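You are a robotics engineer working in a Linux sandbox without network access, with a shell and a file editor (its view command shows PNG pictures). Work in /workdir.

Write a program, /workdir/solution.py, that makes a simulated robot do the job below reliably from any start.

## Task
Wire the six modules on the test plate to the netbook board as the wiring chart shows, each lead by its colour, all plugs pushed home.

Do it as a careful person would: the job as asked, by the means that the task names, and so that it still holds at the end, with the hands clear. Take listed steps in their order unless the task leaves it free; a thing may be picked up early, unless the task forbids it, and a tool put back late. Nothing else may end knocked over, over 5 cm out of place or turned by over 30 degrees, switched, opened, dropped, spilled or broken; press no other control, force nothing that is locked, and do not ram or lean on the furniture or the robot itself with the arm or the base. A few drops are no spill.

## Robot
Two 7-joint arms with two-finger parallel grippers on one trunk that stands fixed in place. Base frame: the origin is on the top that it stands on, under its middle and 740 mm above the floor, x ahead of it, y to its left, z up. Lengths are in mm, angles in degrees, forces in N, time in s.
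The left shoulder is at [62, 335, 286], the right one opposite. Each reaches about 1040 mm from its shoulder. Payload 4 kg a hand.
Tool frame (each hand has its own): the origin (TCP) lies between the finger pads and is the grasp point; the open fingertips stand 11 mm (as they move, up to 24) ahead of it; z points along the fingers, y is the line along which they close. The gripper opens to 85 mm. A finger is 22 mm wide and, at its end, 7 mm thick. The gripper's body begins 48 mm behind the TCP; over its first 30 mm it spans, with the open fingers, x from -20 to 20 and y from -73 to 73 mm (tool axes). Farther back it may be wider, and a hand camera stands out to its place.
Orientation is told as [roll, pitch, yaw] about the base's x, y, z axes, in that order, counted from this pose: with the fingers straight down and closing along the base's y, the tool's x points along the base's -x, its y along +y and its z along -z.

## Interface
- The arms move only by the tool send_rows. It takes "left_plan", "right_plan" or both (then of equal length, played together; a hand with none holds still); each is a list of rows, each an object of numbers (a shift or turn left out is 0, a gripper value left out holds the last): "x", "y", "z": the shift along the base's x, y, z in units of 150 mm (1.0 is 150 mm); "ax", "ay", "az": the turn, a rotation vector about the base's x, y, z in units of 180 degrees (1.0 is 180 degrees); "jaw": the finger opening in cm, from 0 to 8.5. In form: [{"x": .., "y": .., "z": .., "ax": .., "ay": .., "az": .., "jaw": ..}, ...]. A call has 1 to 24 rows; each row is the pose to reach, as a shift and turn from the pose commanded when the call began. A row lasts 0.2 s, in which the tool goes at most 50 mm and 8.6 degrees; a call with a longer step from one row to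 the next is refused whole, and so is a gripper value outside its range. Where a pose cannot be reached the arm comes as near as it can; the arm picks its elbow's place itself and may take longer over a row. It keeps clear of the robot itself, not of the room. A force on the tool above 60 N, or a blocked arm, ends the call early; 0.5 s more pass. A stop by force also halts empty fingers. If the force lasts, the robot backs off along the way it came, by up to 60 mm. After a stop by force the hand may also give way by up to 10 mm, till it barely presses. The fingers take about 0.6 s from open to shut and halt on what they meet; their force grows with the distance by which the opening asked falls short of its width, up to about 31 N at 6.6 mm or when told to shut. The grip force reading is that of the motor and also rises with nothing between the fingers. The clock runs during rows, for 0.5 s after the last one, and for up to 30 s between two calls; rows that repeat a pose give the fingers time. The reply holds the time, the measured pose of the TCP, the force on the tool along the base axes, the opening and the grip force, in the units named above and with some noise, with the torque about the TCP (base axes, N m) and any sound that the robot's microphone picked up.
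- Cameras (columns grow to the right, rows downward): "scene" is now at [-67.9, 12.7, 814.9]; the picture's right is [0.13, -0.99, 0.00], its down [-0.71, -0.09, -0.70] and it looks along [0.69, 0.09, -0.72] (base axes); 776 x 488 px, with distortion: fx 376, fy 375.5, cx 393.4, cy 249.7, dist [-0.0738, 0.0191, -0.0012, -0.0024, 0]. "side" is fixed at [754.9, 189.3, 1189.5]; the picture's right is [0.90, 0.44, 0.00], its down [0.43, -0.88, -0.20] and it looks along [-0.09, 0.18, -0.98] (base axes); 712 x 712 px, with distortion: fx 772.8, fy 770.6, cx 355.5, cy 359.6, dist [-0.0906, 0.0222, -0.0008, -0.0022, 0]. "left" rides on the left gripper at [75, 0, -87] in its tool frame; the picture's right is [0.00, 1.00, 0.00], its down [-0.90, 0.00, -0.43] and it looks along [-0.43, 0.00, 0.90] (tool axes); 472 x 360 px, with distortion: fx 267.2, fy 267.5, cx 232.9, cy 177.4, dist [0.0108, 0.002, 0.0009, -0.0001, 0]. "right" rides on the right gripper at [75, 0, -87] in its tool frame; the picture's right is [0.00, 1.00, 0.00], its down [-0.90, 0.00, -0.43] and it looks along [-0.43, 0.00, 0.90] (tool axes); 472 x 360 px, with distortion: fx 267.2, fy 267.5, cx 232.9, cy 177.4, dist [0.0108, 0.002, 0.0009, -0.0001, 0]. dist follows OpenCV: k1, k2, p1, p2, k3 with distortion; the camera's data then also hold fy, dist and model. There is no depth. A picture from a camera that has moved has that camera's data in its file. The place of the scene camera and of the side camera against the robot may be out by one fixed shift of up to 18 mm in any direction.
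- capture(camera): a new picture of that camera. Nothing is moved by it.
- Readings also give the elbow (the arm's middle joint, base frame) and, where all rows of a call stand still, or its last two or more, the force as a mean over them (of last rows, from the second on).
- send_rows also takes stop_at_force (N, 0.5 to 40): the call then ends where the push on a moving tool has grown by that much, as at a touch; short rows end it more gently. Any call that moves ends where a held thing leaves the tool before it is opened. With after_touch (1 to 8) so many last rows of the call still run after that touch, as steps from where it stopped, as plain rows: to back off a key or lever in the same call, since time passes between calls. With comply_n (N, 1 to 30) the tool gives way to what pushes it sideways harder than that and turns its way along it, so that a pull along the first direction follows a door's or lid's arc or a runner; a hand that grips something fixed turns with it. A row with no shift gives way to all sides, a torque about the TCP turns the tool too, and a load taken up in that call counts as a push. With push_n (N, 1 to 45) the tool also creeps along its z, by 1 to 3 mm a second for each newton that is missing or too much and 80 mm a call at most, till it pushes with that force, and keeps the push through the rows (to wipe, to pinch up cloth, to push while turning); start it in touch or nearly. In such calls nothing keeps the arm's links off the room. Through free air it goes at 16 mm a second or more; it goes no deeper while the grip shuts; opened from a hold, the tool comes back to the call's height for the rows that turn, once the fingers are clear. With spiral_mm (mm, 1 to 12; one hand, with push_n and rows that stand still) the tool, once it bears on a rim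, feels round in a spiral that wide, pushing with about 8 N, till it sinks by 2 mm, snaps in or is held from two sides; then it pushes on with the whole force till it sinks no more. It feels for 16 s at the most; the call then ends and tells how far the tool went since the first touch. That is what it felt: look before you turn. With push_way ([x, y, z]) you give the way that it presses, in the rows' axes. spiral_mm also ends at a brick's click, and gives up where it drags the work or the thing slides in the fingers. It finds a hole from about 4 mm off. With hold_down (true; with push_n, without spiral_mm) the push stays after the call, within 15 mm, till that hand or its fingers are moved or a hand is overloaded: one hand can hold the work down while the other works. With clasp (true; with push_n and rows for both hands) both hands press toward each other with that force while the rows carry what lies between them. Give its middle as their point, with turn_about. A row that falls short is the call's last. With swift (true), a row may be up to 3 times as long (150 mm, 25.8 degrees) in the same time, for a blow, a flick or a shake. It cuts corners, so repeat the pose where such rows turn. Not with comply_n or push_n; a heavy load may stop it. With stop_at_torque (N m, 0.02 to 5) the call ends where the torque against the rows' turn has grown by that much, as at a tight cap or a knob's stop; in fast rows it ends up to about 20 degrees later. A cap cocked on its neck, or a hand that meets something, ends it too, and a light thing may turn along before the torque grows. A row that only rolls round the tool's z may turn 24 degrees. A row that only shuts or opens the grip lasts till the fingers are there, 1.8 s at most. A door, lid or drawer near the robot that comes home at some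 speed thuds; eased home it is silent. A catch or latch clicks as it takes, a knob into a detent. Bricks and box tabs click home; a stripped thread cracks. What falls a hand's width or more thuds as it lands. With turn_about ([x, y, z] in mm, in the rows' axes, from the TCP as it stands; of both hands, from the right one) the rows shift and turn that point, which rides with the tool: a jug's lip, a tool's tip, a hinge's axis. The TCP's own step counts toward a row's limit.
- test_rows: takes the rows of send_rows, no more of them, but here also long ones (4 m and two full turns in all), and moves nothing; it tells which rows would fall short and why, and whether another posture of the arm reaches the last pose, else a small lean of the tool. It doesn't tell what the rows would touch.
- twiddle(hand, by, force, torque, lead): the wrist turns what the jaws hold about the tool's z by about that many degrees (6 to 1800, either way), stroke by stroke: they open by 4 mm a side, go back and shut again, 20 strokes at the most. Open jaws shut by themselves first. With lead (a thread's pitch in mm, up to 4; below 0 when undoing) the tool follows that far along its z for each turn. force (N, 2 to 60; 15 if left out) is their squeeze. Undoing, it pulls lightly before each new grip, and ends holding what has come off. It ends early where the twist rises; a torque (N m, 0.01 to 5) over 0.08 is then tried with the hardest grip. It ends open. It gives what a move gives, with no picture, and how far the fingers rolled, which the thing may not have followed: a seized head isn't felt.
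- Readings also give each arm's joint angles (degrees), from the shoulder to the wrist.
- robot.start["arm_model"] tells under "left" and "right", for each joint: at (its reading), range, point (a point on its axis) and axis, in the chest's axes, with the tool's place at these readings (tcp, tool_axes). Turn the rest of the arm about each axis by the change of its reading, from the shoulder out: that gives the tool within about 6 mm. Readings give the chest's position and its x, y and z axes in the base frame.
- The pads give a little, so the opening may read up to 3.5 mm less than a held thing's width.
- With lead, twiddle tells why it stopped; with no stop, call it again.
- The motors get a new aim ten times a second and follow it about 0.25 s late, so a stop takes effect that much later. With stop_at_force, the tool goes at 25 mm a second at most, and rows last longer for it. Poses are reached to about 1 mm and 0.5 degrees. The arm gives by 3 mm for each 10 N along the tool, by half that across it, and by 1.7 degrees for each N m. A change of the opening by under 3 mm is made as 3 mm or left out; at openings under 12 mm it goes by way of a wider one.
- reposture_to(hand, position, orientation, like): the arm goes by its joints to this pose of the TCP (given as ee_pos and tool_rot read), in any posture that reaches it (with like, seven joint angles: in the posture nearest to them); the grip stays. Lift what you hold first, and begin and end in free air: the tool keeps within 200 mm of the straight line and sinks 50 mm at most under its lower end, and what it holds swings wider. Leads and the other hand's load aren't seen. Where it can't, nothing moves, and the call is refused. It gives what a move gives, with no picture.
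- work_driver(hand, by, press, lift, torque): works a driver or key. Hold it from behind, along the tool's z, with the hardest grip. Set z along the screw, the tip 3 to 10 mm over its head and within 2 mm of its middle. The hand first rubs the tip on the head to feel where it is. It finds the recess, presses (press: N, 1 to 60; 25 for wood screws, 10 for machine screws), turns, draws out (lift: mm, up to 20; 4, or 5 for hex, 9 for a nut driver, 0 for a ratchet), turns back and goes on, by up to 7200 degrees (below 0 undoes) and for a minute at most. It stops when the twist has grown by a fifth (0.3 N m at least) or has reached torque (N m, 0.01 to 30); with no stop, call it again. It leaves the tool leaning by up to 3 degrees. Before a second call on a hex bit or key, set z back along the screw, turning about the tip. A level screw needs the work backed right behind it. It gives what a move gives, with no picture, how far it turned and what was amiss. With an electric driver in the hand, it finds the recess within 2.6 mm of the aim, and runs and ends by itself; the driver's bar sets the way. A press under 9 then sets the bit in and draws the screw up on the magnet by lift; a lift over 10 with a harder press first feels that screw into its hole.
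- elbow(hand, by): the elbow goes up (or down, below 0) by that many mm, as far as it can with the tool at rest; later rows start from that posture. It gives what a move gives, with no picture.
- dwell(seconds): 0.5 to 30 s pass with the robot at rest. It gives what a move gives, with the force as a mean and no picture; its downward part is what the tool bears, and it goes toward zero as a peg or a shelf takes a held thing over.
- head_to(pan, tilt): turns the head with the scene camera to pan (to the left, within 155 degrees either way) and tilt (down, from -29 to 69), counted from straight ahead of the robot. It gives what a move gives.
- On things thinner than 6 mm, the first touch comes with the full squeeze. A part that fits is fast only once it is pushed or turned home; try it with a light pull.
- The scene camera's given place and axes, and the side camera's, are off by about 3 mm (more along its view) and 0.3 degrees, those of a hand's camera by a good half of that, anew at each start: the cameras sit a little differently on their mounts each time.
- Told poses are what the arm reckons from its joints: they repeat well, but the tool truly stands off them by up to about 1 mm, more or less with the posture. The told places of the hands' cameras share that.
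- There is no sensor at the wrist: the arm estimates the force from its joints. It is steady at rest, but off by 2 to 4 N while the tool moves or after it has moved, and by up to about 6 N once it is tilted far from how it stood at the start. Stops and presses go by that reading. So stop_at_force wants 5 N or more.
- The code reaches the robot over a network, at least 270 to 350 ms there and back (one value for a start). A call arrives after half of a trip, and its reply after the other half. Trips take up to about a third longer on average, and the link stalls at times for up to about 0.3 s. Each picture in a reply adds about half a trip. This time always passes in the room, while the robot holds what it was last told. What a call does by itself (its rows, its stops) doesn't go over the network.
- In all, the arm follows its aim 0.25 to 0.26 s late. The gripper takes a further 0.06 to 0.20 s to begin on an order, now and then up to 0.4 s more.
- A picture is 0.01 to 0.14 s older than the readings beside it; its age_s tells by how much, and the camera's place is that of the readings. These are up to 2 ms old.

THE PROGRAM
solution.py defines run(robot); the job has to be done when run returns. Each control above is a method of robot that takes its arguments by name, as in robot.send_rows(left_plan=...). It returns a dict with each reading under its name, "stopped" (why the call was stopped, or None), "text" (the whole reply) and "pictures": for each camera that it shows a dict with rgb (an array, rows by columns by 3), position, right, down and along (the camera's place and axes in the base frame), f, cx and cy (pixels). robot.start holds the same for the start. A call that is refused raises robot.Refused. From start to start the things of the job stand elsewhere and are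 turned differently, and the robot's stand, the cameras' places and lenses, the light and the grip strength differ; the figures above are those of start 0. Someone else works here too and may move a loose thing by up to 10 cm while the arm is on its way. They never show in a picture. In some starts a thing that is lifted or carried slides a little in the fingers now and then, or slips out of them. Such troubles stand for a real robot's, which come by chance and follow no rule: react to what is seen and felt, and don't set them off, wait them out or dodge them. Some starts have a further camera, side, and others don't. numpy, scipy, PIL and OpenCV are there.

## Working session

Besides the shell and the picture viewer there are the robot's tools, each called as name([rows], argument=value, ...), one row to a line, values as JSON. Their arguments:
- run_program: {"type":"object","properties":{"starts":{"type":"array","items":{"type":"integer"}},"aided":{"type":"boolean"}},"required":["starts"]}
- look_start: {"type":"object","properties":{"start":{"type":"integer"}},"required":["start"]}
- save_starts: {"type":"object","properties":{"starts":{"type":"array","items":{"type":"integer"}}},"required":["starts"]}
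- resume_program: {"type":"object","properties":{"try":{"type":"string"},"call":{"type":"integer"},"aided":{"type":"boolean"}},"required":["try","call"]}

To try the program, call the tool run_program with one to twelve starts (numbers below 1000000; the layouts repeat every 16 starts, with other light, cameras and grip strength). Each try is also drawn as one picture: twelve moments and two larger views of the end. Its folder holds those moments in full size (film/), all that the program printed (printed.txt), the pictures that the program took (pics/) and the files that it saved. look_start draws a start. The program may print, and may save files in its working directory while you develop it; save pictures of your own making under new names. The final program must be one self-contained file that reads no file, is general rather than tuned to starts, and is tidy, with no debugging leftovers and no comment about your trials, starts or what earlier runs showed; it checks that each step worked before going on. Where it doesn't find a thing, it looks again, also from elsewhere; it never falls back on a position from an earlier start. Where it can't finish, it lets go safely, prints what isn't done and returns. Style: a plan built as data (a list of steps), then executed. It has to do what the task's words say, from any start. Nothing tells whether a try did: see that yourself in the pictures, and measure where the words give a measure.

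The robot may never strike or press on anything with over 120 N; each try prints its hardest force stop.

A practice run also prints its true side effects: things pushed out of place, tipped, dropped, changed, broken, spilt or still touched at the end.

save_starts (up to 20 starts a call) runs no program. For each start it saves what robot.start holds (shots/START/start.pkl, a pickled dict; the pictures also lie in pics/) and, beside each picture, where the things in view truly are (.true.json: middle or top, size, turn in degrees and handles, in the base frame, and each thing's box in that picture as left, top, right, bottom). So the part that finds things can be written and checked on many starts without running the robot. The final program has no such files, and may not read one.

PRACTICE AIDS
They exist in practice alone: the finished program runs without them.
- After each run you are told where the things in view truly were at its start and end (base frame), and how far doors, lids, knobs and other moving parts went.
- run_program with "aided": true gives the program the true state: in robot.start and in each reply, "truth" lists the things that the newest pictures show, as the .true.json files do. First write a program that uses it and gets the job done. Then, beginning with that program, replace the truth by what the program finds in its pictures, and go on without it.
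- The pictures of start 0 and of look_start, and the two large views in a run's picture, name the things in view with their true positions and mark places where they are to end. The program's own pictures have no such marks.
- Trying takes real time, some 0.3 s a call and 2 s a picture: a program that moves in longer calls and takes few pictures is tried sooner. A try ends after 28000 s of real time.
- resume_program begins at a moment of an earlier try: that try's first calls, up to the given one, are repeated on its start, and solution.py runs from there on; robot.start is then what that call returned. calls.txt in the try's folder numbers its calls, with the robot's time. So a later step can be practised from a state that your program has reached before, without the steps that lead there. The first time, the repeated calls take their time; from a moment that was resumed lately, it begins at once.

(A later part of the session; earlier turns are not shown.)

```bash
cd /workdir && cat src/a_base.py src/c_arm.py
```

```text
"""Wire the six modules of the test plate to the netbook board, as the wiring chart shows.

The left arm does the work. It finds the plate, reads the chart, and then, lead by lead, picks
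one plug up with the fingers slanted along it, lays the other end on a free part of the bench,
pushes the first plug home, and does the same with the second.

Lengths are in mm and angles in degrees. Unless said otherwise, places are in the plate's frame:
the origin is on the bench under the plate's middle, x runs from CAMERA to FAN, y toward the chart.
"""
from collections import namedtuple
from contextlib import contextmanager, suppress
from copy import copy
from functools import lru_cache
from itertools import islice, permutations, product

import cv2
import numpy as np
from scipy.optimize import least_squares
from scipy.spatial.transform import Rotation

# ---------------------------------------------------------------- the parts

Socket = namedtuple("Socket", "x y kind")
MODULES = {
    "CAMERA": Socket(-100, 72, "flat"), "FAN": Socket(100, 72, "barrel"),
    "SPEAKER": Socket(-100, 0, "jack"), "DRIVE": Socket(100, 0, "flat"),
    "TOUCHPAD": Socket(-100, -72, "flat"), "CHARGER": Socket(100, -72, "barrel"),
}
BOARD = {
    "A": Socket(-32, 58, "barrel"), "B": Socket(32, 58, "barrel"),
    "C": Socket(-32, 0, "flat"), "D": Socket(32, 0, "flat"),
    "E": Socket(-32, -58, "jack"), "F": Socket(32, -58, "flat"),
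}
SOCKETS = {**MODULES, **BOARD}
SOCKET_TOP = 30.4
PLATE_HALF, PLATE_TOP = (170, 115), 9
BOARD_HALF, BOARD_TOP = (49, 86), 14
BENCH = (-385, 415, -203, 500)      # the free top round the plate: left, right, front, back

Shape = namedtuple("Shape", "wide thick tip bevel")
SHAPES = {"flat": Shape(17, 9, 9, 0.8), "barrel": Shape(11, 11, 10, 2.0), "jack": Shape(11, 11, 14, 2.0)}
BODY, RELIEF, CABLE = 26, 10, 215   # lengths of a plug's body, of its strain relief and of a cable
SEATED = 42.0                       # height of the body's middle when a plug is home

HUES = {"red": 0, "orange": 23, "yellow": 47, "green": 137, "blue": 222}
COLOURS = list(HUES) + ["white"]
MISFIT_MOST = 0.33                  # of a plug's model to a picture of it

CHART_SIZE, CHART_LEAN = (420, 300), 60
CHART_SCALE, CHART_MIDDLE = 1.1, 130    # the chart draws the sockets to this scale, this far up

UP = np.array([0.0, 0.0, 1.0])
TOOL_DOWN = np.diag([-1.0, 1.0, -1.0])
CAMERA_PLACE = np.array([75.0, 0.0, -87.0])
CAMERA_AXIS = np.array([-0.431, 0.0, 0.902])


class Trouble(Exception):
    """A step did not work out."""


class Jam(Trouble):
    """A move was given up because a joint would have come to its end."""


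# ---------------------------------------------------------------- geometry

def turn(axis, degrees):
    c, s = np.cos(np.radians(degrees)), np.sin(np.radians(degrees))
    if axis == "x":
        return np.array([[1, 0, 0], [0, c, -s], [0, s, c]])
    if axis == "y":
        return np.array([[c, 0, s], [0, 1, 0], [-s, 0, c]])
    return np.array([[c, -s, 0], [s, c, 0], [0, 0, 1]])


def way(heading):
    return turn("z", heading)[:, 0]


def bearing(vector):
    return np.degrees(np.arctan2(vector[1], vector[0]))


def wrap(degrees):
    return (degrees + 180) % 360 - 180


def norm(vector):
    return np.linalg.norm(vector, axis=-1)


def mouth(name):
    return np.array([SOCKETS[name].x, SOCKETS[name].y, SOCKET_TOP])


def ground(place):
    """The height of what a thing lies on: the board, the plate or the bench."""
    levels = (BOARD_HALF, BOARD_TOP), (PLATE_HALF, PLATE_TOP)
    return next((top for half, top in levels if (abs(place[:2]) < half).all()), 0)


class Frame:
    """A frame that stands in the robot's base frame."""

    def __init__(self, origin=(0, 0, 0), axes=np.eye(3)):
        self.origin, self.axes = np.array(origin, float), np.array(axes)

    def inside(self, place, axes):
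        return (np.asarray(place, float) - self.origin) @ self.axes, self.axes.T @ axes

    def moved(self, shift, axes):
        return Frame(self.origin + self.axes @ shift, self.axes @ axes)


class Plug(namedtuple("Plug", "middle heading pitch roll")):
    """A loose plug: its body's middle, where its tip points, how far that dips, and its roll."""

    @property
    def axes(self):
        return turn("z", self.heading) @ turn("y", self.pitch) @ turn("x", self.roll)


# ---------------------------------------------------------------- the arm

class Pose(namedtuple("Pose", "place heading lean")):
    """A pose of the tool. Its camera is on the side opposite the heading; lean tips the fingers to the heading."""

    @property
    def axes(self):
        return turn("z", self.heading) @ turn("y", -self.lean) @ TOOL_DOWN

    @classmethod
    def putting(cls, point, place, heading, lean):
        """The pose that has a point of the tool at a place."""
        return cls(place - cls(None, heading, lean).axes @ point, heading, lean)

    @classmethod
    def viewing(cls, target, distance, heading, lean, rise=0):
        """The pose whose camera sees the target so many degrees above the picture's middle."""
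        return cls.putting(CAMERA_PLACE + distance * turn("y", rise) @ CAMERA_AXIS, target, heading, lean)

    def at(self, point):
        return self.place + point @ self.axes.T

    def shifted(self, shift):
        return self._replace(place=self.place + shift)


def between(poses, step, turn_step):
    """The poses along a path after its first, no farther apart than the steps."""
    for a, b in zip(poses, poses[1:]):
        swing = np.hypot(b.heading - a.heading, b.lean - a.lean)
        count = int(np.ceil(max(norm(b.place - a.place) / step, swing / turn_step, 1e-6)))
        for share in np.arange(1, count + 1) / count:
            yield Pose(*(x + (y - x) * share for x, y in zip(a, b)))


# margin: by how many mm a pose is in reach; poise: how far the wrist is off its dead point and the elbow off straying.
Posture = namedtuple("Posture", "wrist elbow margin poise angles")
SWING_BEST = 21                         # the elbow's swing from the top toward the front, away from the wall
SWING_PLAY, SWING_MOST = 26, 42         # how far off that it is brought back, and where it counts as straying
SWING_FLOOR = 120                       # with the tool below this height the elbow is left alone
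BEND_LEAST = 13                         # with a straighter wrist, the arm's motion cannot be foreseen
JOINT_RESERVE = (0, 0, 0, 0, 20, 0, 6)  # the wrist's rolling joints are the hardest to foresee


class Chain:
    """The arm's joints, in the base frame and in radians."""

    def __init__(self, start):
        model, chest = start["arm_model"]["left"], np.array(start["chest position"])
        self.zero, self.range = np.radians(model["at"]), np.radians(model["range"])
        self.points, self.tcp = model["point"] + chest, model["tcp"] + chest
        self.axes = model["axis"] / norm(np.array(model["axis"]))[:, None]
        self.tool = Rotation.from_matrix(np.transpose(model["tool_axes"])).as_matrix()

    def forward(self, angles):
        """The tool's place and axes, and each joint's place and axis."""
        swings = Rotation.from_rotvec(self.axes * (angles - self.zero)[:, None]).as_matrix()
        total, shift, points, axes = np.eye(3), np.zeros(3), [], []
        for point, axis, swing in zip(self.points, self.axes, swings):
            points.append(total @ point + shift)
            axes.append(total @ axis)
            total = total @ swing
            shift = points[-1] - total @ point
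        return total @ self.tcp + shift, total @ self.tool, np.array(points), np.array(axes)

    def step(self, angles, place, axes, elbow=None):
        """The angles at a pose near by, reached as the robot does it: by the least motion of the joints."""
        for _ in range(3 if elbow is None else 40):
            tcp, tool, points, hinges = self.forward(angles)
            error = np.append((place - tcp) / 300, Rotation.from_matrix(axes @ tool.T).as_rotvec())
            slopes = np.hstack([np.cross(hinges, tcp - points) / 300, hinges])
            if elbow is not None:
                error = np.append(error, (elbow - points[3]) / 1500)
                slopes = np.hstack([slopes, np.cross(hinges, points[3] - points) * (np.arange(7) < 3)[:, None] / 1500])
            change = np.linalg.solve(slopes @ slopes.T + 1e-3 * np.eye(7), slopes @ error)
            angles = np.clip(angles + change / max(1, abs(change).max() / 0.3), *self.range.T)
        return angles

    def spare(self, angles):
        """By how many degrees the joints stay off their ends, and the upper arm off the vertical, where it flips."""
        return min(*np.degrees(abs(angles[:, None] - self.range).min(1)) - JOINT_RESERVE, np.degrees(angles[1]))

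    def swing(self, angles):
        """How far the elbow is swung from the top, in degrees about the line from shoulder to wrist."""
        shoulder, elbow, wrist = self.forward(angles)[2][1::2]
        out = (wrist - shoulder) / norm(wrist - shoulder)
        up = UP - out * out[2]
        return np.degrees(np.arctan2(np.cross(up, elbow - shoulder) @ out, up @ (elbow - shoulder)))

    def elbow(self, angles, swing):
        """Where the elbow is with another swing."""
        shoulder, elbow, wrist = self.forward(angles)[2][1::2]
        about = (wrist - shoulder) / norm(wrist - shoulder) * (swing - self.swing(angles))
        return shoulder + Rotation.from_rotvec(about, degrees=True).apply(elbow - shoulder)

    def swung(self, angles, swing):
        """The angles that give the same pose with another swing of the elbow."""
        return self.step(angles, *self.forward(angles)[:2], elbow=self.elbow(angles, swing))


def bend_of(angles):
    return abs(np.degrees(angles[5]))


def alike(angles, others):
    """Whether the wrist is bent and rolled much the same way at two sets of joint angles."""
    return angles[5] * others[5] > 0 and abs(angles[4] - others[4]) < np.radians(70)


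class Arm:
    """The left arm, commanded and read in the plate's frame."""

    def __init__(self, robot, room):
        self.robot, self.room, self.mount, self.jaw = robot, room, np.zeros(6), 85
        self.chain = Chain(robot.start)
        shoulder, elbow, wrist = self.chain.points[1::2]
        self.links = norm(elbow - shoulder), norm(wrist - elbow), norm(self.chain.tcp - wrist)
        self.reply = robot.start
        self.snapped, self.popped = False, False        # whether a plug was heard going in, or coming out
        self.aim = self.told()
        self.use_frame(Frame())

    def told(self):
        angles = Rotation.from_euler("xyz", self.reply["left_tool_rot"], degrees=True)
        return np.array(self.reply["left_ee_pos"], float), angles.as_matrix() @ TOOL_DOWN

    def use_frame(self, frame):
        self.frame = frame
        self.shoulder = frame.inside(self.chain.points[1], np.eye(3))[0]
        self.pose = self.as_pose(*self.aim)

    def as_pose(self, place, axes):
        place, axes = self.frame.inside(place, axes)
        heading = bearing(axes[:, 1]) - 90
        lean = np.degrees(np.arctan2(axes[:, 2] @ way(heading), -axes[2, 2]))
        return self.unwound(Pose(place, heading, lean))

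    def unwound(self, pose):
        """The pose with its heading counted as the last joint has to turn."""
        return pose._replace(heading=pose.heading + 360 * round(self.usual(pose)[-1] / 360))

    def usual(self, pose):
        """The wrist and the elbow in the usual posture, with the wrist's bend and the last joint's angle."""
        upper, fore, hand = self.links
        axes = pose.axes
        wrist = pose.place - hand * axes[:, 2]
        span = norm(wrist - self.shoulder)
        out = (wrist - self.shoulder) / span
        along = min((upper ** 2 - fore ** 2 + span ** 2) / (2 * span), upper)
        front = np.array([out[1], -out[0], 0]) / norm(out[:2])
        aside = np.sin(np.radians(SWING_BEST)) * front + np.cos(np.radians(SWING_BEST)) * np.cross(front, out)
        elbow = self.shoulder + along * out + np.sqrt(upper ** 2 - along ** 2) * aside
        forearm = (wrist - elbow) @ axes
        bend = np.degrees(np.arctan2(norm(forearm[:2]), forearm[2]))
        roll = 180 - pose.heading + bearing(pose.place - self.shoulder)
        return wrist, elbow, bend, roll + wrap(-bearing(forearm) - roll) * min(bend / 30, 1)

    def posture(self, pose):
        wrist, elbow, bend, roll = self.usual(pose)
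        span = norm(wrist - self.shoulder)
        margin = min(sum(self.links[:2]) - 12 - span, span - 262, 4 * (113 - bend), 4 * (163 - abs(roll)))
        return Posture(wrist, elbow, margin, 4 * (bend - BEND_LEAST), None)

    def posture_with(self, pose, angles):
        elbow, wrist = self.frame.inside(self.chain.forward(angles)[2][3::2], np.eye(3))[0]
        poise = min(np.degrees(angles[5]) - BEND_LEAST, SWING_MOST - abs(self.chain.swing(angles) - SWING_BEST))
        return Posture(wrist, elbow, self.posture(pose).margin + 20, 4 * poise, angles)

    def follow(self, last, angles, pose):
        """The joint angles after a short move; near the wrist's dead point it is followed in smaller steps."""
        for step in between([last, pose], 8, 2.5) if bend_of(angles) < 2 * BEND_LEAST else [pose]:
            angles = self.chain.step(angles, *self.in_base(step))
        return angles

    def foresee(self, last, angles, path):
        """The postures along a path from a pose; None stands where the elbow is to be brought back first."""
        for pose in path:
            ahead = self.follow(last, angles, pose)
            play = SWING_PLAY if pose.place[2] > SWING_FLOOR and np.degrees(ahead[1]) > 15 else SWING_PLAY / 2
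            if last.place[2] > SWING_FLOOR and abs(self.chain.swing(ahead) - SWING_BEST) > play:
                tidied = self.chain.swung(angles, SWING_BEST)
                if alike(angles, tidied) and min(bend_of(angles), bend_of(tidied)) > BEND_LEAST / 2:
                    ahead = self.follow(last, tidied, pose)
                    yield last, None
            angles, last = ahead, pose
            yield pose, self.posture_with(pose, angles)

    def reposture(self, angles):
        place, axes = self.aim
        turned = Rotation.from_matrix(axes @ TOOL_DOWN).as_euler("xyz", degrees=True)
        self.reply = self.robot.reposture_to(hand="left", position=place.tolist(), orientation=turned.tolist(),
                                             like=np.degrees(angles).tolist())
        if self.reply["stopped"]:
            self.halt(self.reply["stopped"])

    def tidy(self):
        """Swings the elbow back to its best place as far as the robot will, in steps that hardly move the tool."""
        swing = self.chain.swing(self.angles)
        with suppress(self.robot.Refused):
            for goal in np.linspace(swing, SWING_BEST, 1 + round(abs(swing - SWING_BEST) / 12))[1:]:
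                self.reposture(self.chain.swung(self.angles, goal))

    def unwind(self, always=False):
        """Takes the usual posture, if the wrist has flipped out of it."""
< truncated lines 328-398 >
...ps) < min(gaps[0] - 2, -2):
            raise Trouble("the arm would meet the chart or a wall")

    def go(self, *poses, speed=200, jaw=None, rest=1, slack=10):
        """Moves through the poses at so many mm a second, and waits so many rows at the last."""
        self.jaw = self.jaw if jaw is None else jaw
        roll = norm(self.swing_to(self.in_base(self.pose)[1]))      # a stop may have left some; it is taken out first
        path = [self.pose] * int((roll + 6) / 7)
        path += between([self.pose, *(poses or [self.pose])], speed / 5, min(speed / 22, 8))
        self.guard(path)
        path += path[-1:] * rest
        for part in np.array_split(np.arange(len(path)), -(-len(path) // 24)):
            gap, self.reply = self.gap, self.robot.send_rows(left_plan=self.rows([path[index] for index in part]))
            text, stopped = self.reply["text"], self.reply["stopped"]
            heard = "".join(line for line in text.splitlines() if line.startswith("heard"))
            self.snapped, self.popped = self.snapped or "snap" in heard, self.popped or "pop" in heard
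            self.pose = path[part[-1]]
            self.aim = self.in_base(self.pose)
            if "leant on" in text:
                self.halt("the arm leant on something")
            if "pop" in heard and self.jaw:
                self.halt("the hand caught a lead and pulled a plug out")
            if "left the tool" in (stopped or "") and self.gap > gap - 1.5:     # the fingers still hold what they held
                self.stand()
                onward = min(part, key=lambda index: norm(path[index].place - self.pose.place))
                return self.go(*path[onward:], speed=speed, slack=slack)
            place, axes = self.told()
            if stopped or "out of reach" in text or norm(place - self.aim[0]) > slack or norm(self.swing_to(axes)) > 5:
                self.halt(stopped or "the arm fell short")

    def stand(self):
        """Takes the pose where the hand has stopped as the one commanded."""
        self.aim, self.pose = self.told(), self.actual

    def halt(self, why):
        self.stand()
        raise Trouble(why)

    def settle(self, pose, point):
        """Goes to a pose close by and trims it, by a little at most, till a point of the tool is in its place."""
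        self.go(pose, speed=60, rest=2)
        for _ in range(3):
            error = pose.at(point) - self.placed(point)
            if norm(error) < 0.35:
                break
            self.go(self.pose.shifted(np.clip(error, -0.8, 0.8)), speed=60, rest=2)

    def placed(self, point):
        """Where a point of the tool is, by the readings."""
        place, axes = self.frame.inside(*self.told())
        return place + axes @ point

    def look(self):
        return View(self.robot.capture(camera="left")["pictures"]["left"], self.frame, self.mount)


def finger_end(jaw):
    """How far the fingertips stand ahead of the TCP; they swing back as they open."""
    return np.sqrt(57 ** 2 - (jaw / 2 - 6) ** 2) - 33


@lru_cache
def hand_boxes(jaw):
    """The hand as rounded boxes in the tool's frame, mirrored in y: x, y and z ranges and a radius."""
    side, end = jaw / 2, finger_end(jaw)
    return np.array([
        (-11, 11, side, side + 7, end - 38, end, 0),                    # pad
        (-7, 7, side + 7, side + 14, end - 38, end - 4, 0),             # finger
        (-10, 10, side + 4, side + 26, -40, end - 42, 4),               # finger joint
        (-14, 14, 0, 56 + side / 4, -88, -50, 6),                       # knuckles
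        (-12, 12, 0, 14, -150, -118, 26),                               # gripper body
        (0, 0, 0, 0, -320, -190, 48),                                   # wrist
        (30, 62, 0, 35, -172, -138, 12),                                # wrist housing
        (35, 68, 0, 4, -122, -108, 3),                                  # camera stalk
        (75, 87, 0, 1, -106, -94, 13),                                  # camera
    ], float)


@lru_cache
def hand_corners(jaw):
    return np.array([(*corner, box[6]) for box in hand_boxes(jaw) for side in (1, -1)
                     for corner in product(box[0:2], [side * box[3]], box[4:6])])


def clearance(pose, jaw, balls):
    """The least distance between the hand and some balls (rows of x, y, z and radius)."""
    local = (balls[:, :3] - pose.place) @ pose.axes
    near = (abs(local[:, :2]) < 150).all(1) & (local[:, 2] < 80)
    if not near.any():
        return 50.0
    local, boxes = local[near], hand_boxes(jaw)[:, None]
    local[:, 1] = abs(local[:, 1])
    beyond = np.maximum(boxes[..., 0:6:2] - local, local - boxes[..., 1:6:2])
    distance = norm(np.maximum(beyond, 0)) + np.minimum(beyond.max(-1), 0) - boxes[..., 6] - balls[near, 3]
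    return min(distance.min(), 50.0)


# ---------------------------------------------------------------- the room

def balls_at(points, radius):
    points = np.reshape(points, (-1, 3))
    return np.column_stack([points, np.full(len(points), radius)])


def level_gap(balls, points):
    """How near some points come to the balls' middles, seen from above."""
    return norm(balls[:, None, :2] - np.reshape(points, (-1, 3))[:, :2]).min(initial=np.inf)


def seated_plug(name):
    return np.array([(*mouth(name) + UP * height, radius) for height, radius in ((8, 8), (17, 8), (26, 4), (33, 3))])


def sag(a, b):
    """The rough course of a cable between two seated plugs: it bends over above each and sags between them."""
    share = np.linspace(0, 1, 15)[:, None]
    return (mouth(a) * (1 - share) + mouth(b) * share) * [1, 1, 0] + UP * (72 + 16 * np.cos(2 * np.pi * share))


def trailing(socket, place):
    """The rough course of a cable from a seated plug to one that lies on the bench."""
    share = np.linspace(0.03, 0.6, 14)[:, None]
    height = np.interp(share, (0, 0.05, 0.13, 0.23, 0.4, 0.6), (65, 82, 85, 68, 36, 14))
    return (mouth(socket) * (1 - share) + place * share) * [1, 1, 0] + UP * height


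class Room:
    """What the hand has to keep clear of."""

    def __init__(self):
        self.chart, self.wiring, self.seated = None, {}, set()
        self.lying, self.trail, self.failures = {}, np.zeros((0, 3)), []
        fixed = [balls_at(level_grid(mouth(name), 7, 7, SOCKET_TOP - 4), 4) for name in SOCKETS]
        fixed += [balls_at(level_grid((1.36 * x, y), 18, 9, 24), 5) for x, y, _ in MODULES.values()]
        fixed.append(balls_at(level_grid((0, 28), 10, 10, 18), 4))
        for half, top in ((PLATE_HALF, PLATE_TOP), (BOARD_HALF, BOARD_TOP)):
            slab = level_grid((0, 0), np.subtract(half, 3), 4, top - 4)
            fixed += [balls_at(edge, 3.5) for edge in (slab[0], slab[-1], slab[:, 0], slab[:, -1])]
        fixed.append(balls_at(level_grid((BENCH[0] - 150, 0), (144, 140), 12, 32), 8))
        self.fixed = np.vstack(fixed)

    @contextmanager
    def trying(self, place):
        """Remembers a plug's place if what is tried with it fails."""
        try:
            yield
        except Trouble:
            self.failures.append(place)
            raise

    def ill_luck(self, place):
        """What it costs to try a plug at a place where that has failed before."""
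        return (0, 4, np.inf)[min(sum(norm((place - other)[:2]) < 25 for other in self.failures), 2)]

    def chart_gap(self, points):
        """How far points are from the chart and its stand."""
        if self.chart is None:
            return np.full(len(points), np.inf)
        local = (points - [*self.chart[:2], 0]) @ turn("z", self.chart[2])
        across, up, out = (local @ turn("x", CHART_LEAN)).T
        beyond = np.array([abs(across) - CHART_SIZE[0] / 2, up - CHART_SIZE[1], out]).T
        behind = local[:, 1] - CHART_SIZE[1] * np.cos(np.radians(CHART_LEAN)) - 30
        return np.maximum(norm(np.maximum(beyond, 0)) + np.minimum(beyond.max(1), 0), behind)

    def chart_hides(self, eye, points):
        """Which points lie behind the chart, as seen from somewhere."""
        axes = turn("z", self.chart[2]) @ turn("x", CHART_LEAN)
        eye, points = ((place - [*self.chart[:2], 0]) @ axes for place in (eye, points))
        share = eye[2] / (eye[2] - points[..., 2:] + 1e-9)
        across, up, _ = np.moveaxis(eye + share * (points - eye), -1, 0)
        on_chart = (abs(across) < CHART_SIZE[0] / 2 + 6) & (up < CHART_SIZE[1] + 6) & (up > -6)
        return on_chart & (abs(share[..., 0] - 0.5) < 0.5)

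    def hard(self):
        return np.vstack([self.fixed, *map(seated_plug, self.seated)])

    def wired(self):
        return balls_at([sag(*pair) for pair in self.wiring.values() if self.seated >= set(pair)], 4)

    def cables(self):
        return np.vstack([balls_at(self.trail, 4), self.wired()])

    def tall(self):
        """The seated plugs and their cables."""
        return np.vstack([self.cables(), *map(seated_plug, self.seated)])

    def loose(self, but=None):
        return np.vstack([np.zeros((0, 4))] + [balls for colour, balls in self.lying.items() if colour != but])

    def free(self, points):
        """Which points are over the bare bench."""
        x, y = points[..., 0], points[..., 1]
        on_bench = (x > BENCH[0]) & (x < BENCH[1] - 6) & (y > BENCH[2]) & (y < BENCH[3])
        off_plate = (abs(x) > PLATE_HALF[0]) | (abs(y) > PLATE_HALF[1])
        return on_bench & off_plate & (self.chart_gap(points.reshape(-1, 3)).reshape(x.shape) > 3)

    def free_in(self, view):
        """The test for points that are over the bare bench and in a view's sight."""
        return lambda points: self.free(points) & ~self.chart_hides(view.place, points)

    def gap_at(self, points, colour):
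        """How much bare bench is round some points, up to 30 mm."""
        x, y = points[:, 0], points[:, 1]
        gaps = [x - BENCH[0], BENCH[1] - x, y - BENCH[2], self.chart_gap(points),
                np.maximum(abs(x) - PLATE_HALF[0], abs(y) - PLATE_HALF[1])]
        others = self.loose(but=colour)
        return (norm(others[:, None, :2] - points[:, :2]) - others[:, 3:] - 12).min(initial=min(np.min(gaps), 30))

    def room_for(self, pose, jaw, posture, shoulder):
        """The arm's margin to the chart and the walls; next to the shoulder, the upper arm bulges to its left."""
        wrist, elbow, corners = posture.wrist, posture.elbow, hand_corners(jaw)
        limbs = np.vstack([np.linspace(pose.at(-190 * UP), wrist, 4), np.linspace(wrist, elbow, 6)])
        upper = np.linspace(shoulder, elbow, 15)
        bulge = upper[2:7] + 42 * way(bearing(elbow - shoulder) + 90)
        balls = np.vstack([np.column_stack([pose.at(corners[:, :3]), corners[:, 3]]),
                           balls_at(limbs, 54), balls_at(bulge, 58), balls_at(upper[6::2], 90)])
        gaps = np.min([self.chart_gap(balls[:, :3]), BENCH[1] + 12 - balls[:, 0], BENCH[3] + 12 - balls[:, 1]], 0)
        return (gaps - balls[:, 3]).min()


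POISED, SURE, RISKY = range(3)     # a way keeps off the wrist's dead point, passes it on a sure side, or anyhow


class Router:
    """Finds ways for the hand that keep in reach, clear of the room, and among the allowed poses."""

    def __init__(self, arm, room, jaw, allowed=lambda pose: True):
        self.arm, self.room, self.jaw, self.allowed = arm, room, jaw, allowed
        self.hard, self.cables = room.hard(), room.cables()
        self.chance = np.random.default_rng(int(arm.reply["clock"]))

    def margins(self, pose, posture):
        """A pose's margins: in reach, to chart and walls, bench, hard things, cables, the joints' ends, in poise."""
        corners = hand_corners(self.jaw)
        return np.array([posture.margin, self.room.room_for(pose, self.jaw, posture, self.arm.shoulder),
                         (pose.at(corners[:, :3])[:, 2] - corners[:, 3]).min(),
                         clearance(pose, self.jaw, self.hard), clearance(pose, self.jaw, self.cables),
                         np.inf if posture.angles is None else self.arm.chain.spare(posture.angles), posture.poise])

    def ways(self, vias, target, then, manner):
        """Paths to a target that pass near some poses, and from which the arm can go on through some more.

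        They come no nearer to anything than is usual, or than their ends are."""
        def fine(pose, posture, spare=0):
            return self.allowed(pose) and (self.margins(pose, posture) >= least + spare).all()

        def stand_ins(via):
            for spread in np.linspace(0, 1, 16):
                noises = self.chance.normal(size=(15, 5)) * spread * [110, 110, 50, 50, 30]
                poses = (Pose(via.place + noise[:3], via.heading + noise[3], via.lean + noise[4]) for noise in noises)
                yield from islice((pose for pose in poses if fine(pose, arm.posture(pose), 6)), 1)

        def goes_on(angles):
            steps = arm.foresee(target, angles, between([target, *then], 25, 7))
            return all((self.margins(step, posture)[[1, 5, 6]] > [0, 0, least[6]]).all()
                       for step, posture in steps if posture)

        def arrival(last, angles, path):
            """The joint angles at the end of a leg, if it is fine."""
            straightest = np.inf
            for step, posture in arm.foresee(last, angles, path):
                if posture:
                    if not fine(step, posture):
                        return None
                    straightest = min(straightest, bend_of(posture.angles))
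            for nudge in (5, -5) if manner != RISKY and straightest < BEND_LEAST else ():
                *_, (_, nudged) = arm.foresee(last, arm.chain.swung(angles, arm.chain.swing(angles) + nudge), path)
                if not alike(nudged.angles, posture.angles):
                    return None
            return posture.angles

        def onward(last, angles, stage):
            if stage == len(stages):
                yield from [[]] * goes_on(angles)
                return
            for index, pose in enumerate(stages[stage]):
                path = list(between([last, pose], 25, 7))
                if all(self.allowed(step) and arm.posture(step).margin >= least[0] - 20 for step in path):
                    ahead = arrival(last, angles, path)
                    if ahead is not None and (state := (stage, index, round(ahead[4] / np.pi))) not in tried:
                        tried.add(state)
                        yield from ([pose, *rest] for rest in onward(pose, ahead, stage + 1))

        arm, tried = self.arm, set()
        ends = np.min([self.margins(arm.pose, arm.posture_with(arm.pose, arm.angles)),
                       *(self.margins(pose, arm.posture(pose)) for pose in (arm.pose, target))], 0)
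        usual = [0, 12, 20, 8, 8, 2, 0 if manner == POISED else -np.inf]
        least = np.minimum(ends - [1, 4, 0.5, 1, 15, 0.3, 12], usual)
        stages = [list(stand_ins(via)) for via in vias] + [[target] * int(arm.posture(target).margin > 0)]
        return onward(arm.pose, arm.angles, 0)
```

```bash
cd /workdir && sed -n 200,285p src/c_arm.py
```

```text
        swing = self.chain.swing(self.angles)
        with suppress(self.robot.Refused):
            for goal in np.linspace(swing, SWING_BEST, 1 + round(abs(swing - SWING_BEST) / 12))[1:]:
                self.reposture(self.chain.swung(self.angles, goal))

    def unwind(self, always=False):
        """Takes the usual posture, if the wrist has flipped out of it."""
        usual = np.radians([0, 35, 20, 70, -10, 80, 150 - self.pose.heading])
        usual = self.chain.step(usual, *self.aim, elbow=self.chain.elbow(self.angles, SWING_BEST))
        if always or np.degrees(abs(usual - self.angles)).max() > 45:
            self.reposture(usual)

    def stretch(self, path):
        """How many poses of a path the arm can take at once: till the elbow strays or the dead point is passed."""
        passing = False
        for count, (_, posture) in enumerate(self.foresee(self.pose, self.angles, path)):
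            if posture is None or passing and bend_of(posture.angles) > 2 * BEND_LEAST:
                return max(count, 1)
            passing = passing or bend_of(posture.angles) < BEND_LEAST
        return len(path)

    def steer(self, poses, speed=200, jaw=None):
        """Moves through the poses stretch by stretch; if one leaves the arm unable to go on, it is taken back."""
        path, back = list(between([self.pose, *poses], speed / 5.01, min(speed / 23, 7.9))), []
        while path:
            postures = [posture for _, posture in self.foresee(self.pose, self.angles, path)]
            if any((posture.angles == self.chain.range.T).any() for posture in postures if posture):
                self.go(*back, speed=speed)
                raise Jam("a joint would come to its end")
            if postures[0] is None:
                self.tidy()
            count = self.stretch(path)
            back = [self.pose, *path[:count - 1]][::-1]
            self.go(*path[:count], speed=speed, jaw=jaw)
            del path[:count]

    @property
    def actual(self):
        return self.as_pose(*self.told())

    @property
    def angles(self):
        return np.radians(self.reply["left_joint angles"])

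    @property
    def force(self):
        return np.array(self.reply["left_wrist_force"]) @ self.frame.axes

    @property
    def gap(self):
        return self.reply["left_finger_gap"]

    def in_base(self, pose):
        moved = self.frame.moved(pose.place, pose.axes)
        return moved.origin, moved.axes

    def swing_to(self, axes):
        return Rotation.from_matrix(axes @ self.aim[1].T).as_rotvec(degrees=True)

    def rows(self, poses):
        rows = []
        for count, (place, axes) in enumerate(map(self.in_base, poses), 1):
            swing = self.swing_to(axes)
            values = [*(place - self.aim[0]) / 150, *swing / max(1, norm(swing) / count / 8.3) / 180, self.jaw / 10]
            rows.append(dict(zip(("x", "y", "z", "ax", "ay", "az", "jaw"), map(float, values))))
        return rows

    def room_along(self, path):
        """The arm's margins to the chart and the walls, where it stands and along a path."""
        angles, gaps = self.angles, []
        for pose in [self.pose, *path]:
            angles = self.chain.step(angles, *self.in_base(pose))
            gaps.append(self.room.room_for(pose, self.jaw, self.posture_with(pose, angles), self.shoulder))
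        return gaps

    def guard(self, path):
        gaps = self.room_along(path) if self.room.chart is not None else [0]
        if min(gaps) < min(gaps[0] - 2, -2):
            raise Trouble("the arm would meet the chart or a wall")

    def go(self, *poses, speed=200, jaw=None, rest=1, slack=10):
        """Moves through the poses at so many mm a second, and waits so many rows at the last."""
        self.jaw = self.jaw if jaw is None else jaw
        roll = norm(self.swing_to(self.in_base(self.pose)[1]))      # a stop may have left some; it is taken out first
        path = [self.pose] * int((roll + 6) / 7)
        path += between([self.pose, *(poses or [self.pose])], speed / 5, min(speed / 22, 8))
```

```bash
cd /workdir && cat src/d_job.py src/f_run.py
```

```text
# ---------------------------------------------------------------- choosing how

Grip = namedtuple("Grip", "pose jaw slant middle width tip")    # middle, tip: the plug's, in the tool's frame
Entry = namedtuple("Entry", "socket heading")
Lay = namedtuple("Lay", "entry trail overshoot")
FINGER_LOW = 1.2                                                # how far the fingers stay off the bench
BEND_RADIUS = 15
SLANTS = (32, 38, 44, 50)                                       # of the fingers against a plug that is to go in
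STEEP_SLANTS = (65, 90, 115)                                    # against one that is only to be laid elsewhere
DETOUR = 12                                                     # the cost of laying a lead elsewhere first
TRAIL_LENGTH = 196                                              # how far from its socket a trailed plug comes to lie
LAY_PATH = ((180, 182), (172, 155), (145, 110), (100, 75), (0, 52))     # the held tip: out from the socket, and up
ASIDE_PATH = ((250, 275), (130, 140), (30, 15), (0, 0))                 # the hand: back from where it lets go, and up


def plug_axis(slant):
    """A held plug's axis in the tool's frame; it slants from the fingers toward the camera."""
    return turn("y", slant) @ UP


def grip_for(plug, kind, slant, skew=0, play=14):
    """The grip that has the fingers' lower corners beside a plug, turned off its line by skew."""
    width = SHAPES[kind].thick if abs(plug.roll) > 45 else SHAPES[kind].wide
    square = Pose(None, plug.heading + 180, slant + plug.pitch - 90)
    corner = plug.middle + (9.5 - 22 * np.sin(np.radians(slant))) * plug.axes[:, 0]
    square = Pose.putting([-11, 0, 24], corner - UP * 6, *square[1:])
    corners = square.at(np.array([[-11, 0, 24], [11, 0, 24]]))
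    square = square.shifted(UP * max(0, *(ground(corner) + FINGER_LOW - corner[2] for corner in corners)))
    middle = (plug.middle - square.place) @ square.axes
    return Grip(Pose.putting(middle, plug.middle, square.heading + skew, square.lean), width + play + abs(skew) / 2.5,
                slant, middle, width, middle + plug_axis(slant) * (BODY / 2 + SHAPES[kind].tip))


def cable_needed(socket, grip, pose):
    """How much cable it takes from a seated plug to the held one, with the bends at both ends."""
    back = -pose.axes @ plug_axis(grip.slant)
    root = mouth(socket) * [1, 1, 0] + UP * (SEATED + BODY / 2 + RELIEF)
    chord = pose.at(grip.middle) + back * (BODY / 2 + RELIEF) - root
    bends = np.arccos(np.array([UP, -back]) @ chord / norm(chord))
    return norm(chord) + BEND_RADIUS * (bends - np.sin(bends)).sum()


def lying(place, heading, kind):
    return Plug(place * [1, 1, 0] + UP * SHAPES[kind].thick / 2, heading, 0, 0)


def landing(lay):
    """How the free end comes to lie; where the hand is turned against the trail, the cable bows."""
    twist, socket = wrap(lay.trail - lay.entry.heading), lay.entry.socket
    place = mouth(socket) + way(lay.trail - twist / 4) * (TRAIL_LENGTH - abs(twist) / 3.5)
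    return lying(place, lay.trail + 0.45 * twist, SOCKETS[socket].kind)


def plain_grip(kind, slant, play=14):
    """The grip on a plug that lies flat on the bench."""
    return grip_for(lying(np.array([2 * PLATE_HALF[0], 0, 0]), 0, kind), kind, slant, play=play)


def best(options):
    """The cheapest of some pairs of cost and choice; the choice is None if no cost is finite."""
    return min([(np.inf, None), *options], key=lambda option: option[0])


def cheapest(options, surcharge):
    """Like best, with a further cost for each choice that is worked out only where it can matter."""
    found = np.inf, None
    for cost, choice in sorted(options, key=lambda option: option[0]):
        if cost < found[0] - 0.2:
            found = best([found, (cost + surcharge(choice), choice)])
    return found


def chosen(options):
    cost, choice = best(options)
    if cost == np.inf:
        raise Trouble("the hand has no room")
    return choice


class Planner:
    """Weighs grips, ways into a socket and places for the free end against the room as it is."""

    def __init__(self, arm, room, colour):
        self.arm, self.room, self.colour = arm, room, colour
        self.kind = SOCKETS[room.wiring[colour][0]].kind
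        self.hard, self.cables, self.loose = room.hard(), room.cables(), room.loose(but=colour)

    def upright(self, grip, tip, heading):
        """The pose that has the held plug upright with its tip at a place."""
        return self.arm.unwound(Pose.putting(grip.tip, tip, heading, grip.slant))

    def cost(self, poses, jaw, hard):
        """Infinite for poses out of reach or in touch with something hard; else more, the tighter they are."""
        postures = [self.arm.posture(pose) for pose in poses]
        reach = min(posture.margin for posture in postures)
        if reach < 5:
            return np.inf
        gap = min(min(clearance(pose, jaw, hard), self.room.room_for(pose, jaw, posture, self.arm.shoulder) - 5)
                  for pose, posture in zip(poses, postures))
        brush = max(10 - min(clearance(pose, jaw, self.cables) for pose in poses), 0)
        return np.inf if gap < 1 else max(25 - reach, 0) / 10 + max(8 - gap, 0) / 3 + brush / 10

    def grip(self, plug, slant, hard):
        options = []
        for skew in sorted(range(-50, 51, 10), key=abs):
            for play in (14, 9, 6):
                grip = grip_for(plug, self.kind, slant, skew, play)
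                grip = grip._replace(pose=self.arm.unwound(grip.pose))
                crowding = sum(max(1 - clearance(grip.pose, jaw, self.loose), 0) for jaw in (grip.jaw, grip.width))
                cost = self.cost([grip.pose, grip.pose.shifted(UP * 60)], grip.jaw, hard) + 2 * crowding
                options.append((cost + (skew / 14) ** 2 + (14 - play) ** 2 / 25, grip))
                if cost < 1 or self.arm.posture(grip.pose).margin < 5:
                    break
            if best(options)[0] < 0.5:
                break
        cost, grip = best(options)
        return cost + self.room.ill_luck(plug.middle), grip

    def first(self, plug):
        """The best grip on a plug of a lead that lies loose, counting what can be done with it next."""
        grips = [(cost + (slant - SLANTS[0]) / 10, grip)
                 for slant in SLANTS + STEEP_SLANTS for cost, grip in [self.grip(plug, slant, self.hard)]]
        return cheapest(grips, lambda grip: min(self.lay(grip)[0], DETOUR))

    def aside(self, grip):
        """The path that lays a hanging lead out beside the plate, with the held plug where it is easily gripped."""
        options = []
        for side, x, y, heading in product((-1, 1), range(220, 341, 40), range(-140, 261, 40), range(0, 360, 30)):
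            plug = lying(np.array([side * x, y, 0]), heading, self.kind)
            course = plug.middle - np.outer(np.arange(-20, 260, 20), way(heading))
            if not self.room.free(course).all():
                continue
            easy = grip_for(plug, self.kind, SLANTS[0])
            cost = self.cost([self.arm.unwound(easy.pose)], easy.jaw, self.hard) + self.room.ill_luck(plug.middle)
            if cost == np.inf:
                continue
            cost += max(25 - self.room.gap_at(course[:4], self.colour), 0) / 2
            cost += max(15 - self.room.gap_at(course, self.colour), 0) / 8
            cost += norm(plug.middle - self.arm.pose.place) / 300
            down = self.arm.unwound(Pose.putting(grip.middle, plug.middle + UP * 2, heading + 180, grip.slant - 90))
            path = [down.shifted(UP * up - back * way(heading)) for back, up in ASIDE_PATH]
            path[0] = path[0]._replace(lean=min(down.lean / 2, 0))
            options.append((cost + self.cost(path, grip.width + 14, self.hard), path))
        return chosen(options)

    def entries(self, socket, grip, *beside):
        """The headings with which a held plug can go into a socket, beside plugs yet to come, with their costs."""
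        return self.entries_for(socket, grip.slant, grip.width, tuple(grip.tip.round(1)), beside)

    @lru_cache
    def entries_for(self, socket, slant, width, tip, beside):
        headings = range(0, 360, 15)
        if self.kind == "flat":
            headings = (90, 270) if width == SHAPES["flat"].wide else (0, 180)
        hard = np.vstack([self.hard, *map(seated_plug, beside)])
        hard = hard[norm(hard[:, :2] - mouth(socket)[:2]) > 14]
        options = []
        for heading in headings:
            poses = [self.arm.unwound(Pose.putting(np.array(tip), mouth(socket) + UP * height, heading, slant))
                     for height in (-SHAPES[self.kind].tip, 50)]
            options.append((self.cost(poses, width + 10, hard), Entry(socket, heading)))
        return [option for option in options if option[0] < np.inf]

    def second(self, plug, first, socket):
        """The best grip on a plug that trails from a first socket, together with the way into its own."""
        options, hard = [], np.vstack([self.hard, seated_plug(first)])
        for slant in SLANTS[1:] + SLANTS[:1]:
            slant_cost = max((slant - SLANTS[1]) / 20, (SLANTS[1] - slant) / 3)
            grip_cost, grip = self.grip(plug, slant, hard) if slant_cost < best(options)[0] else (np.inf, None)
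            if grip_cost < np.inf:
                grip_cost += max(8 - clearance(grip.pose, grip.jaw, balls_at(trailing(first, plug.middle), 2)), 0) / 6
                grip_cost += max(35 - clearance(grip.pose.shifted(UP * 30), grip.jaw, self.room.wired()), 0) / 8
                cost, entry = cheapest(self.entries(socket, grip, first), lambda entry: abs(
                    self.upright(grip, mouth(socket), entry.heading).heading - grip.pose.heading) / 200)
                options.append((slant_cost + grip_cost + cost, (grip, entry)))
        return best(options)

    def lay_path(self, grip, lay):
        foot = mouth(lay.entry.socket) * [1, 1, 0]
        return [self.upright(grip, foot + way(lay.trail) * (out - lay.overshoot) + UP * up, lay.entry.heading)
                for out, up in LAY_PATH]

    def trails(self, grip):
        """The ways to fill a first socket and trail the other end over the bench, with their costs."""
        tall = self.room.tall()
        for socket in self.room.wiring[self.colour]:
            for trail in range(0, 360, 5):
                course = mouth(socket) + np.outer(np.arange(20, 150, 10), way(trail))
                crossing = max(25 - level_gap(tall, course), 0) / 4
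                options = []
                for cost, entry in self.entries(socket, grip):
                    twist = abs(wrap(trail - entry.heading)) / (40 if self.kind == "flat" else 60)
                    space = self.space(landing(Lay(entry, trail, 0))) if twist <= 1 else 0
                    cost += crossing + twist ** 2 / 2 + max(22 - space, 0) / 4
                    if space > 2:
                        options += [(cost, Lay(entry, trail, 30)), (cost + 1, Lay(entry, trail, 0))]
                yield cheapest(options, lambda lay: self.cost(self.lay_path(grip, lay)[::2], grip.width, self.hard))

    def space(self, plug):
        return self.room.gap_at(plug.middle + np.outer(range(-26, 27, 13), way(plug.heading)), self.colour)

    @lru_cache(512)
    def picking_up(self, lay):
        """What it will cost to take up the trailed end and put it in, even if it strays a little."""
        plug, first = landing(lay), lay.entry.socket
        socket, = set(self.room.wiring[self.colour]) - {first}
        cost = self.second(plug, first, socket)[0]
        if cost == np.inf:
            return cost
        strays = [plug._replace(middle=plug.middle + side * way(plug.heading + 90)) for side in (10, -10)]
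        return cost + sum(np.clip(self.second(stray, first, socket)[0] - cost, 0, 6) for stray in strays) / 3

    def lay(self, grip):
        """Which socket to fill first, and where to trail the other end."""
        return cheapest(self.trails(grip) if grip.slant in SLANTS else [], self.picking_up)


# ---------------------------------------------------------------- the plan

Step = namedtuple("Step", "words action tries arguments ready", defaults=((), lambda job: True))
ROUNDS = 4

PREPARATION = [
    Step("find the plate", Job.find_plate, 1 + len(HEAD_PANS)),
    Step("read the chart", Job.read_chart, len(CHART_VIEWS)),
    Step("measure the sockets", Job.calibrate, 4),
    Step("look the bench over", Job.survey_bench, 3),
]
INSPECTION = Step("look the plugs over", Job.inspect, 3)


def wiring_plan(job):
    """Flat plugs leave the hand least choice and go first, in the easiest order; then the rest, front to back."""
    def strain(order):
        return sum(effort(colour, frozenset(order[:index])) ** 2 for index, colour in enumerate(order))

    effort = lru_cache(job.effort)
    wiring = job.room.wiring
    colours = sorted(wiring, key=lambda colour: [SOCKETS[name].y for name in reversed(wiring[colour])])
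    flat = min(permutations(colour for colour in colours if job.kind(colour) == "flat"), key=strain)
    return [Step(f"wire the {colour} lead", Job.wire, 8, (colour,), Job.has_room)
            for colour in [*flat, *(colour for colour in colours if colour not in flat)]]


def carry_out(job, step):
    """Carries a step out, and lets go and tries again where it fails; gives whether it is done."""
    job.room.failures.clear()
    for job.attempt in range(step.tries):
        try:
            step.action(job, *step.arguments)
            return True
        except (Trouble, job.robot.Refused) as trouble:
            print(f"Trying to {step.words}: {trouble}")
            job.recover()
            if job.arm.popped:
                break
    return False


def execute(job, plan):
    """Carries a plan out, unless a plug is heard coming out; a step that is not ready lets later ones go first."""
    waiting = list(plan)
    while waiting and not job.arm.popped:
        step = next((step for step in waiting if step.ready(job, *step.arguments)), waiting[0])
        waiting.remove(step)
        carry_out(job, step)


def run(robot):
    job = Job(robot)
    for step in PREPARATION:
        if not carry_out(job, step):
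            print(f"Not done: could not {step.words}; nothing is wired.")
            return
    for _ in range(ROUNDS):
        execute(job, wiring_plan(job))
        carry_out(job, INSPECTION)
        if job.room.seated == set(SOCKETS):
            break
    job.recover()
    for colour, pair in job.room.wiring.items():
        for socket in set(pair) - job.room.seated:
            print(f"Not done: the {colour} lead is not in {socket}.")
```

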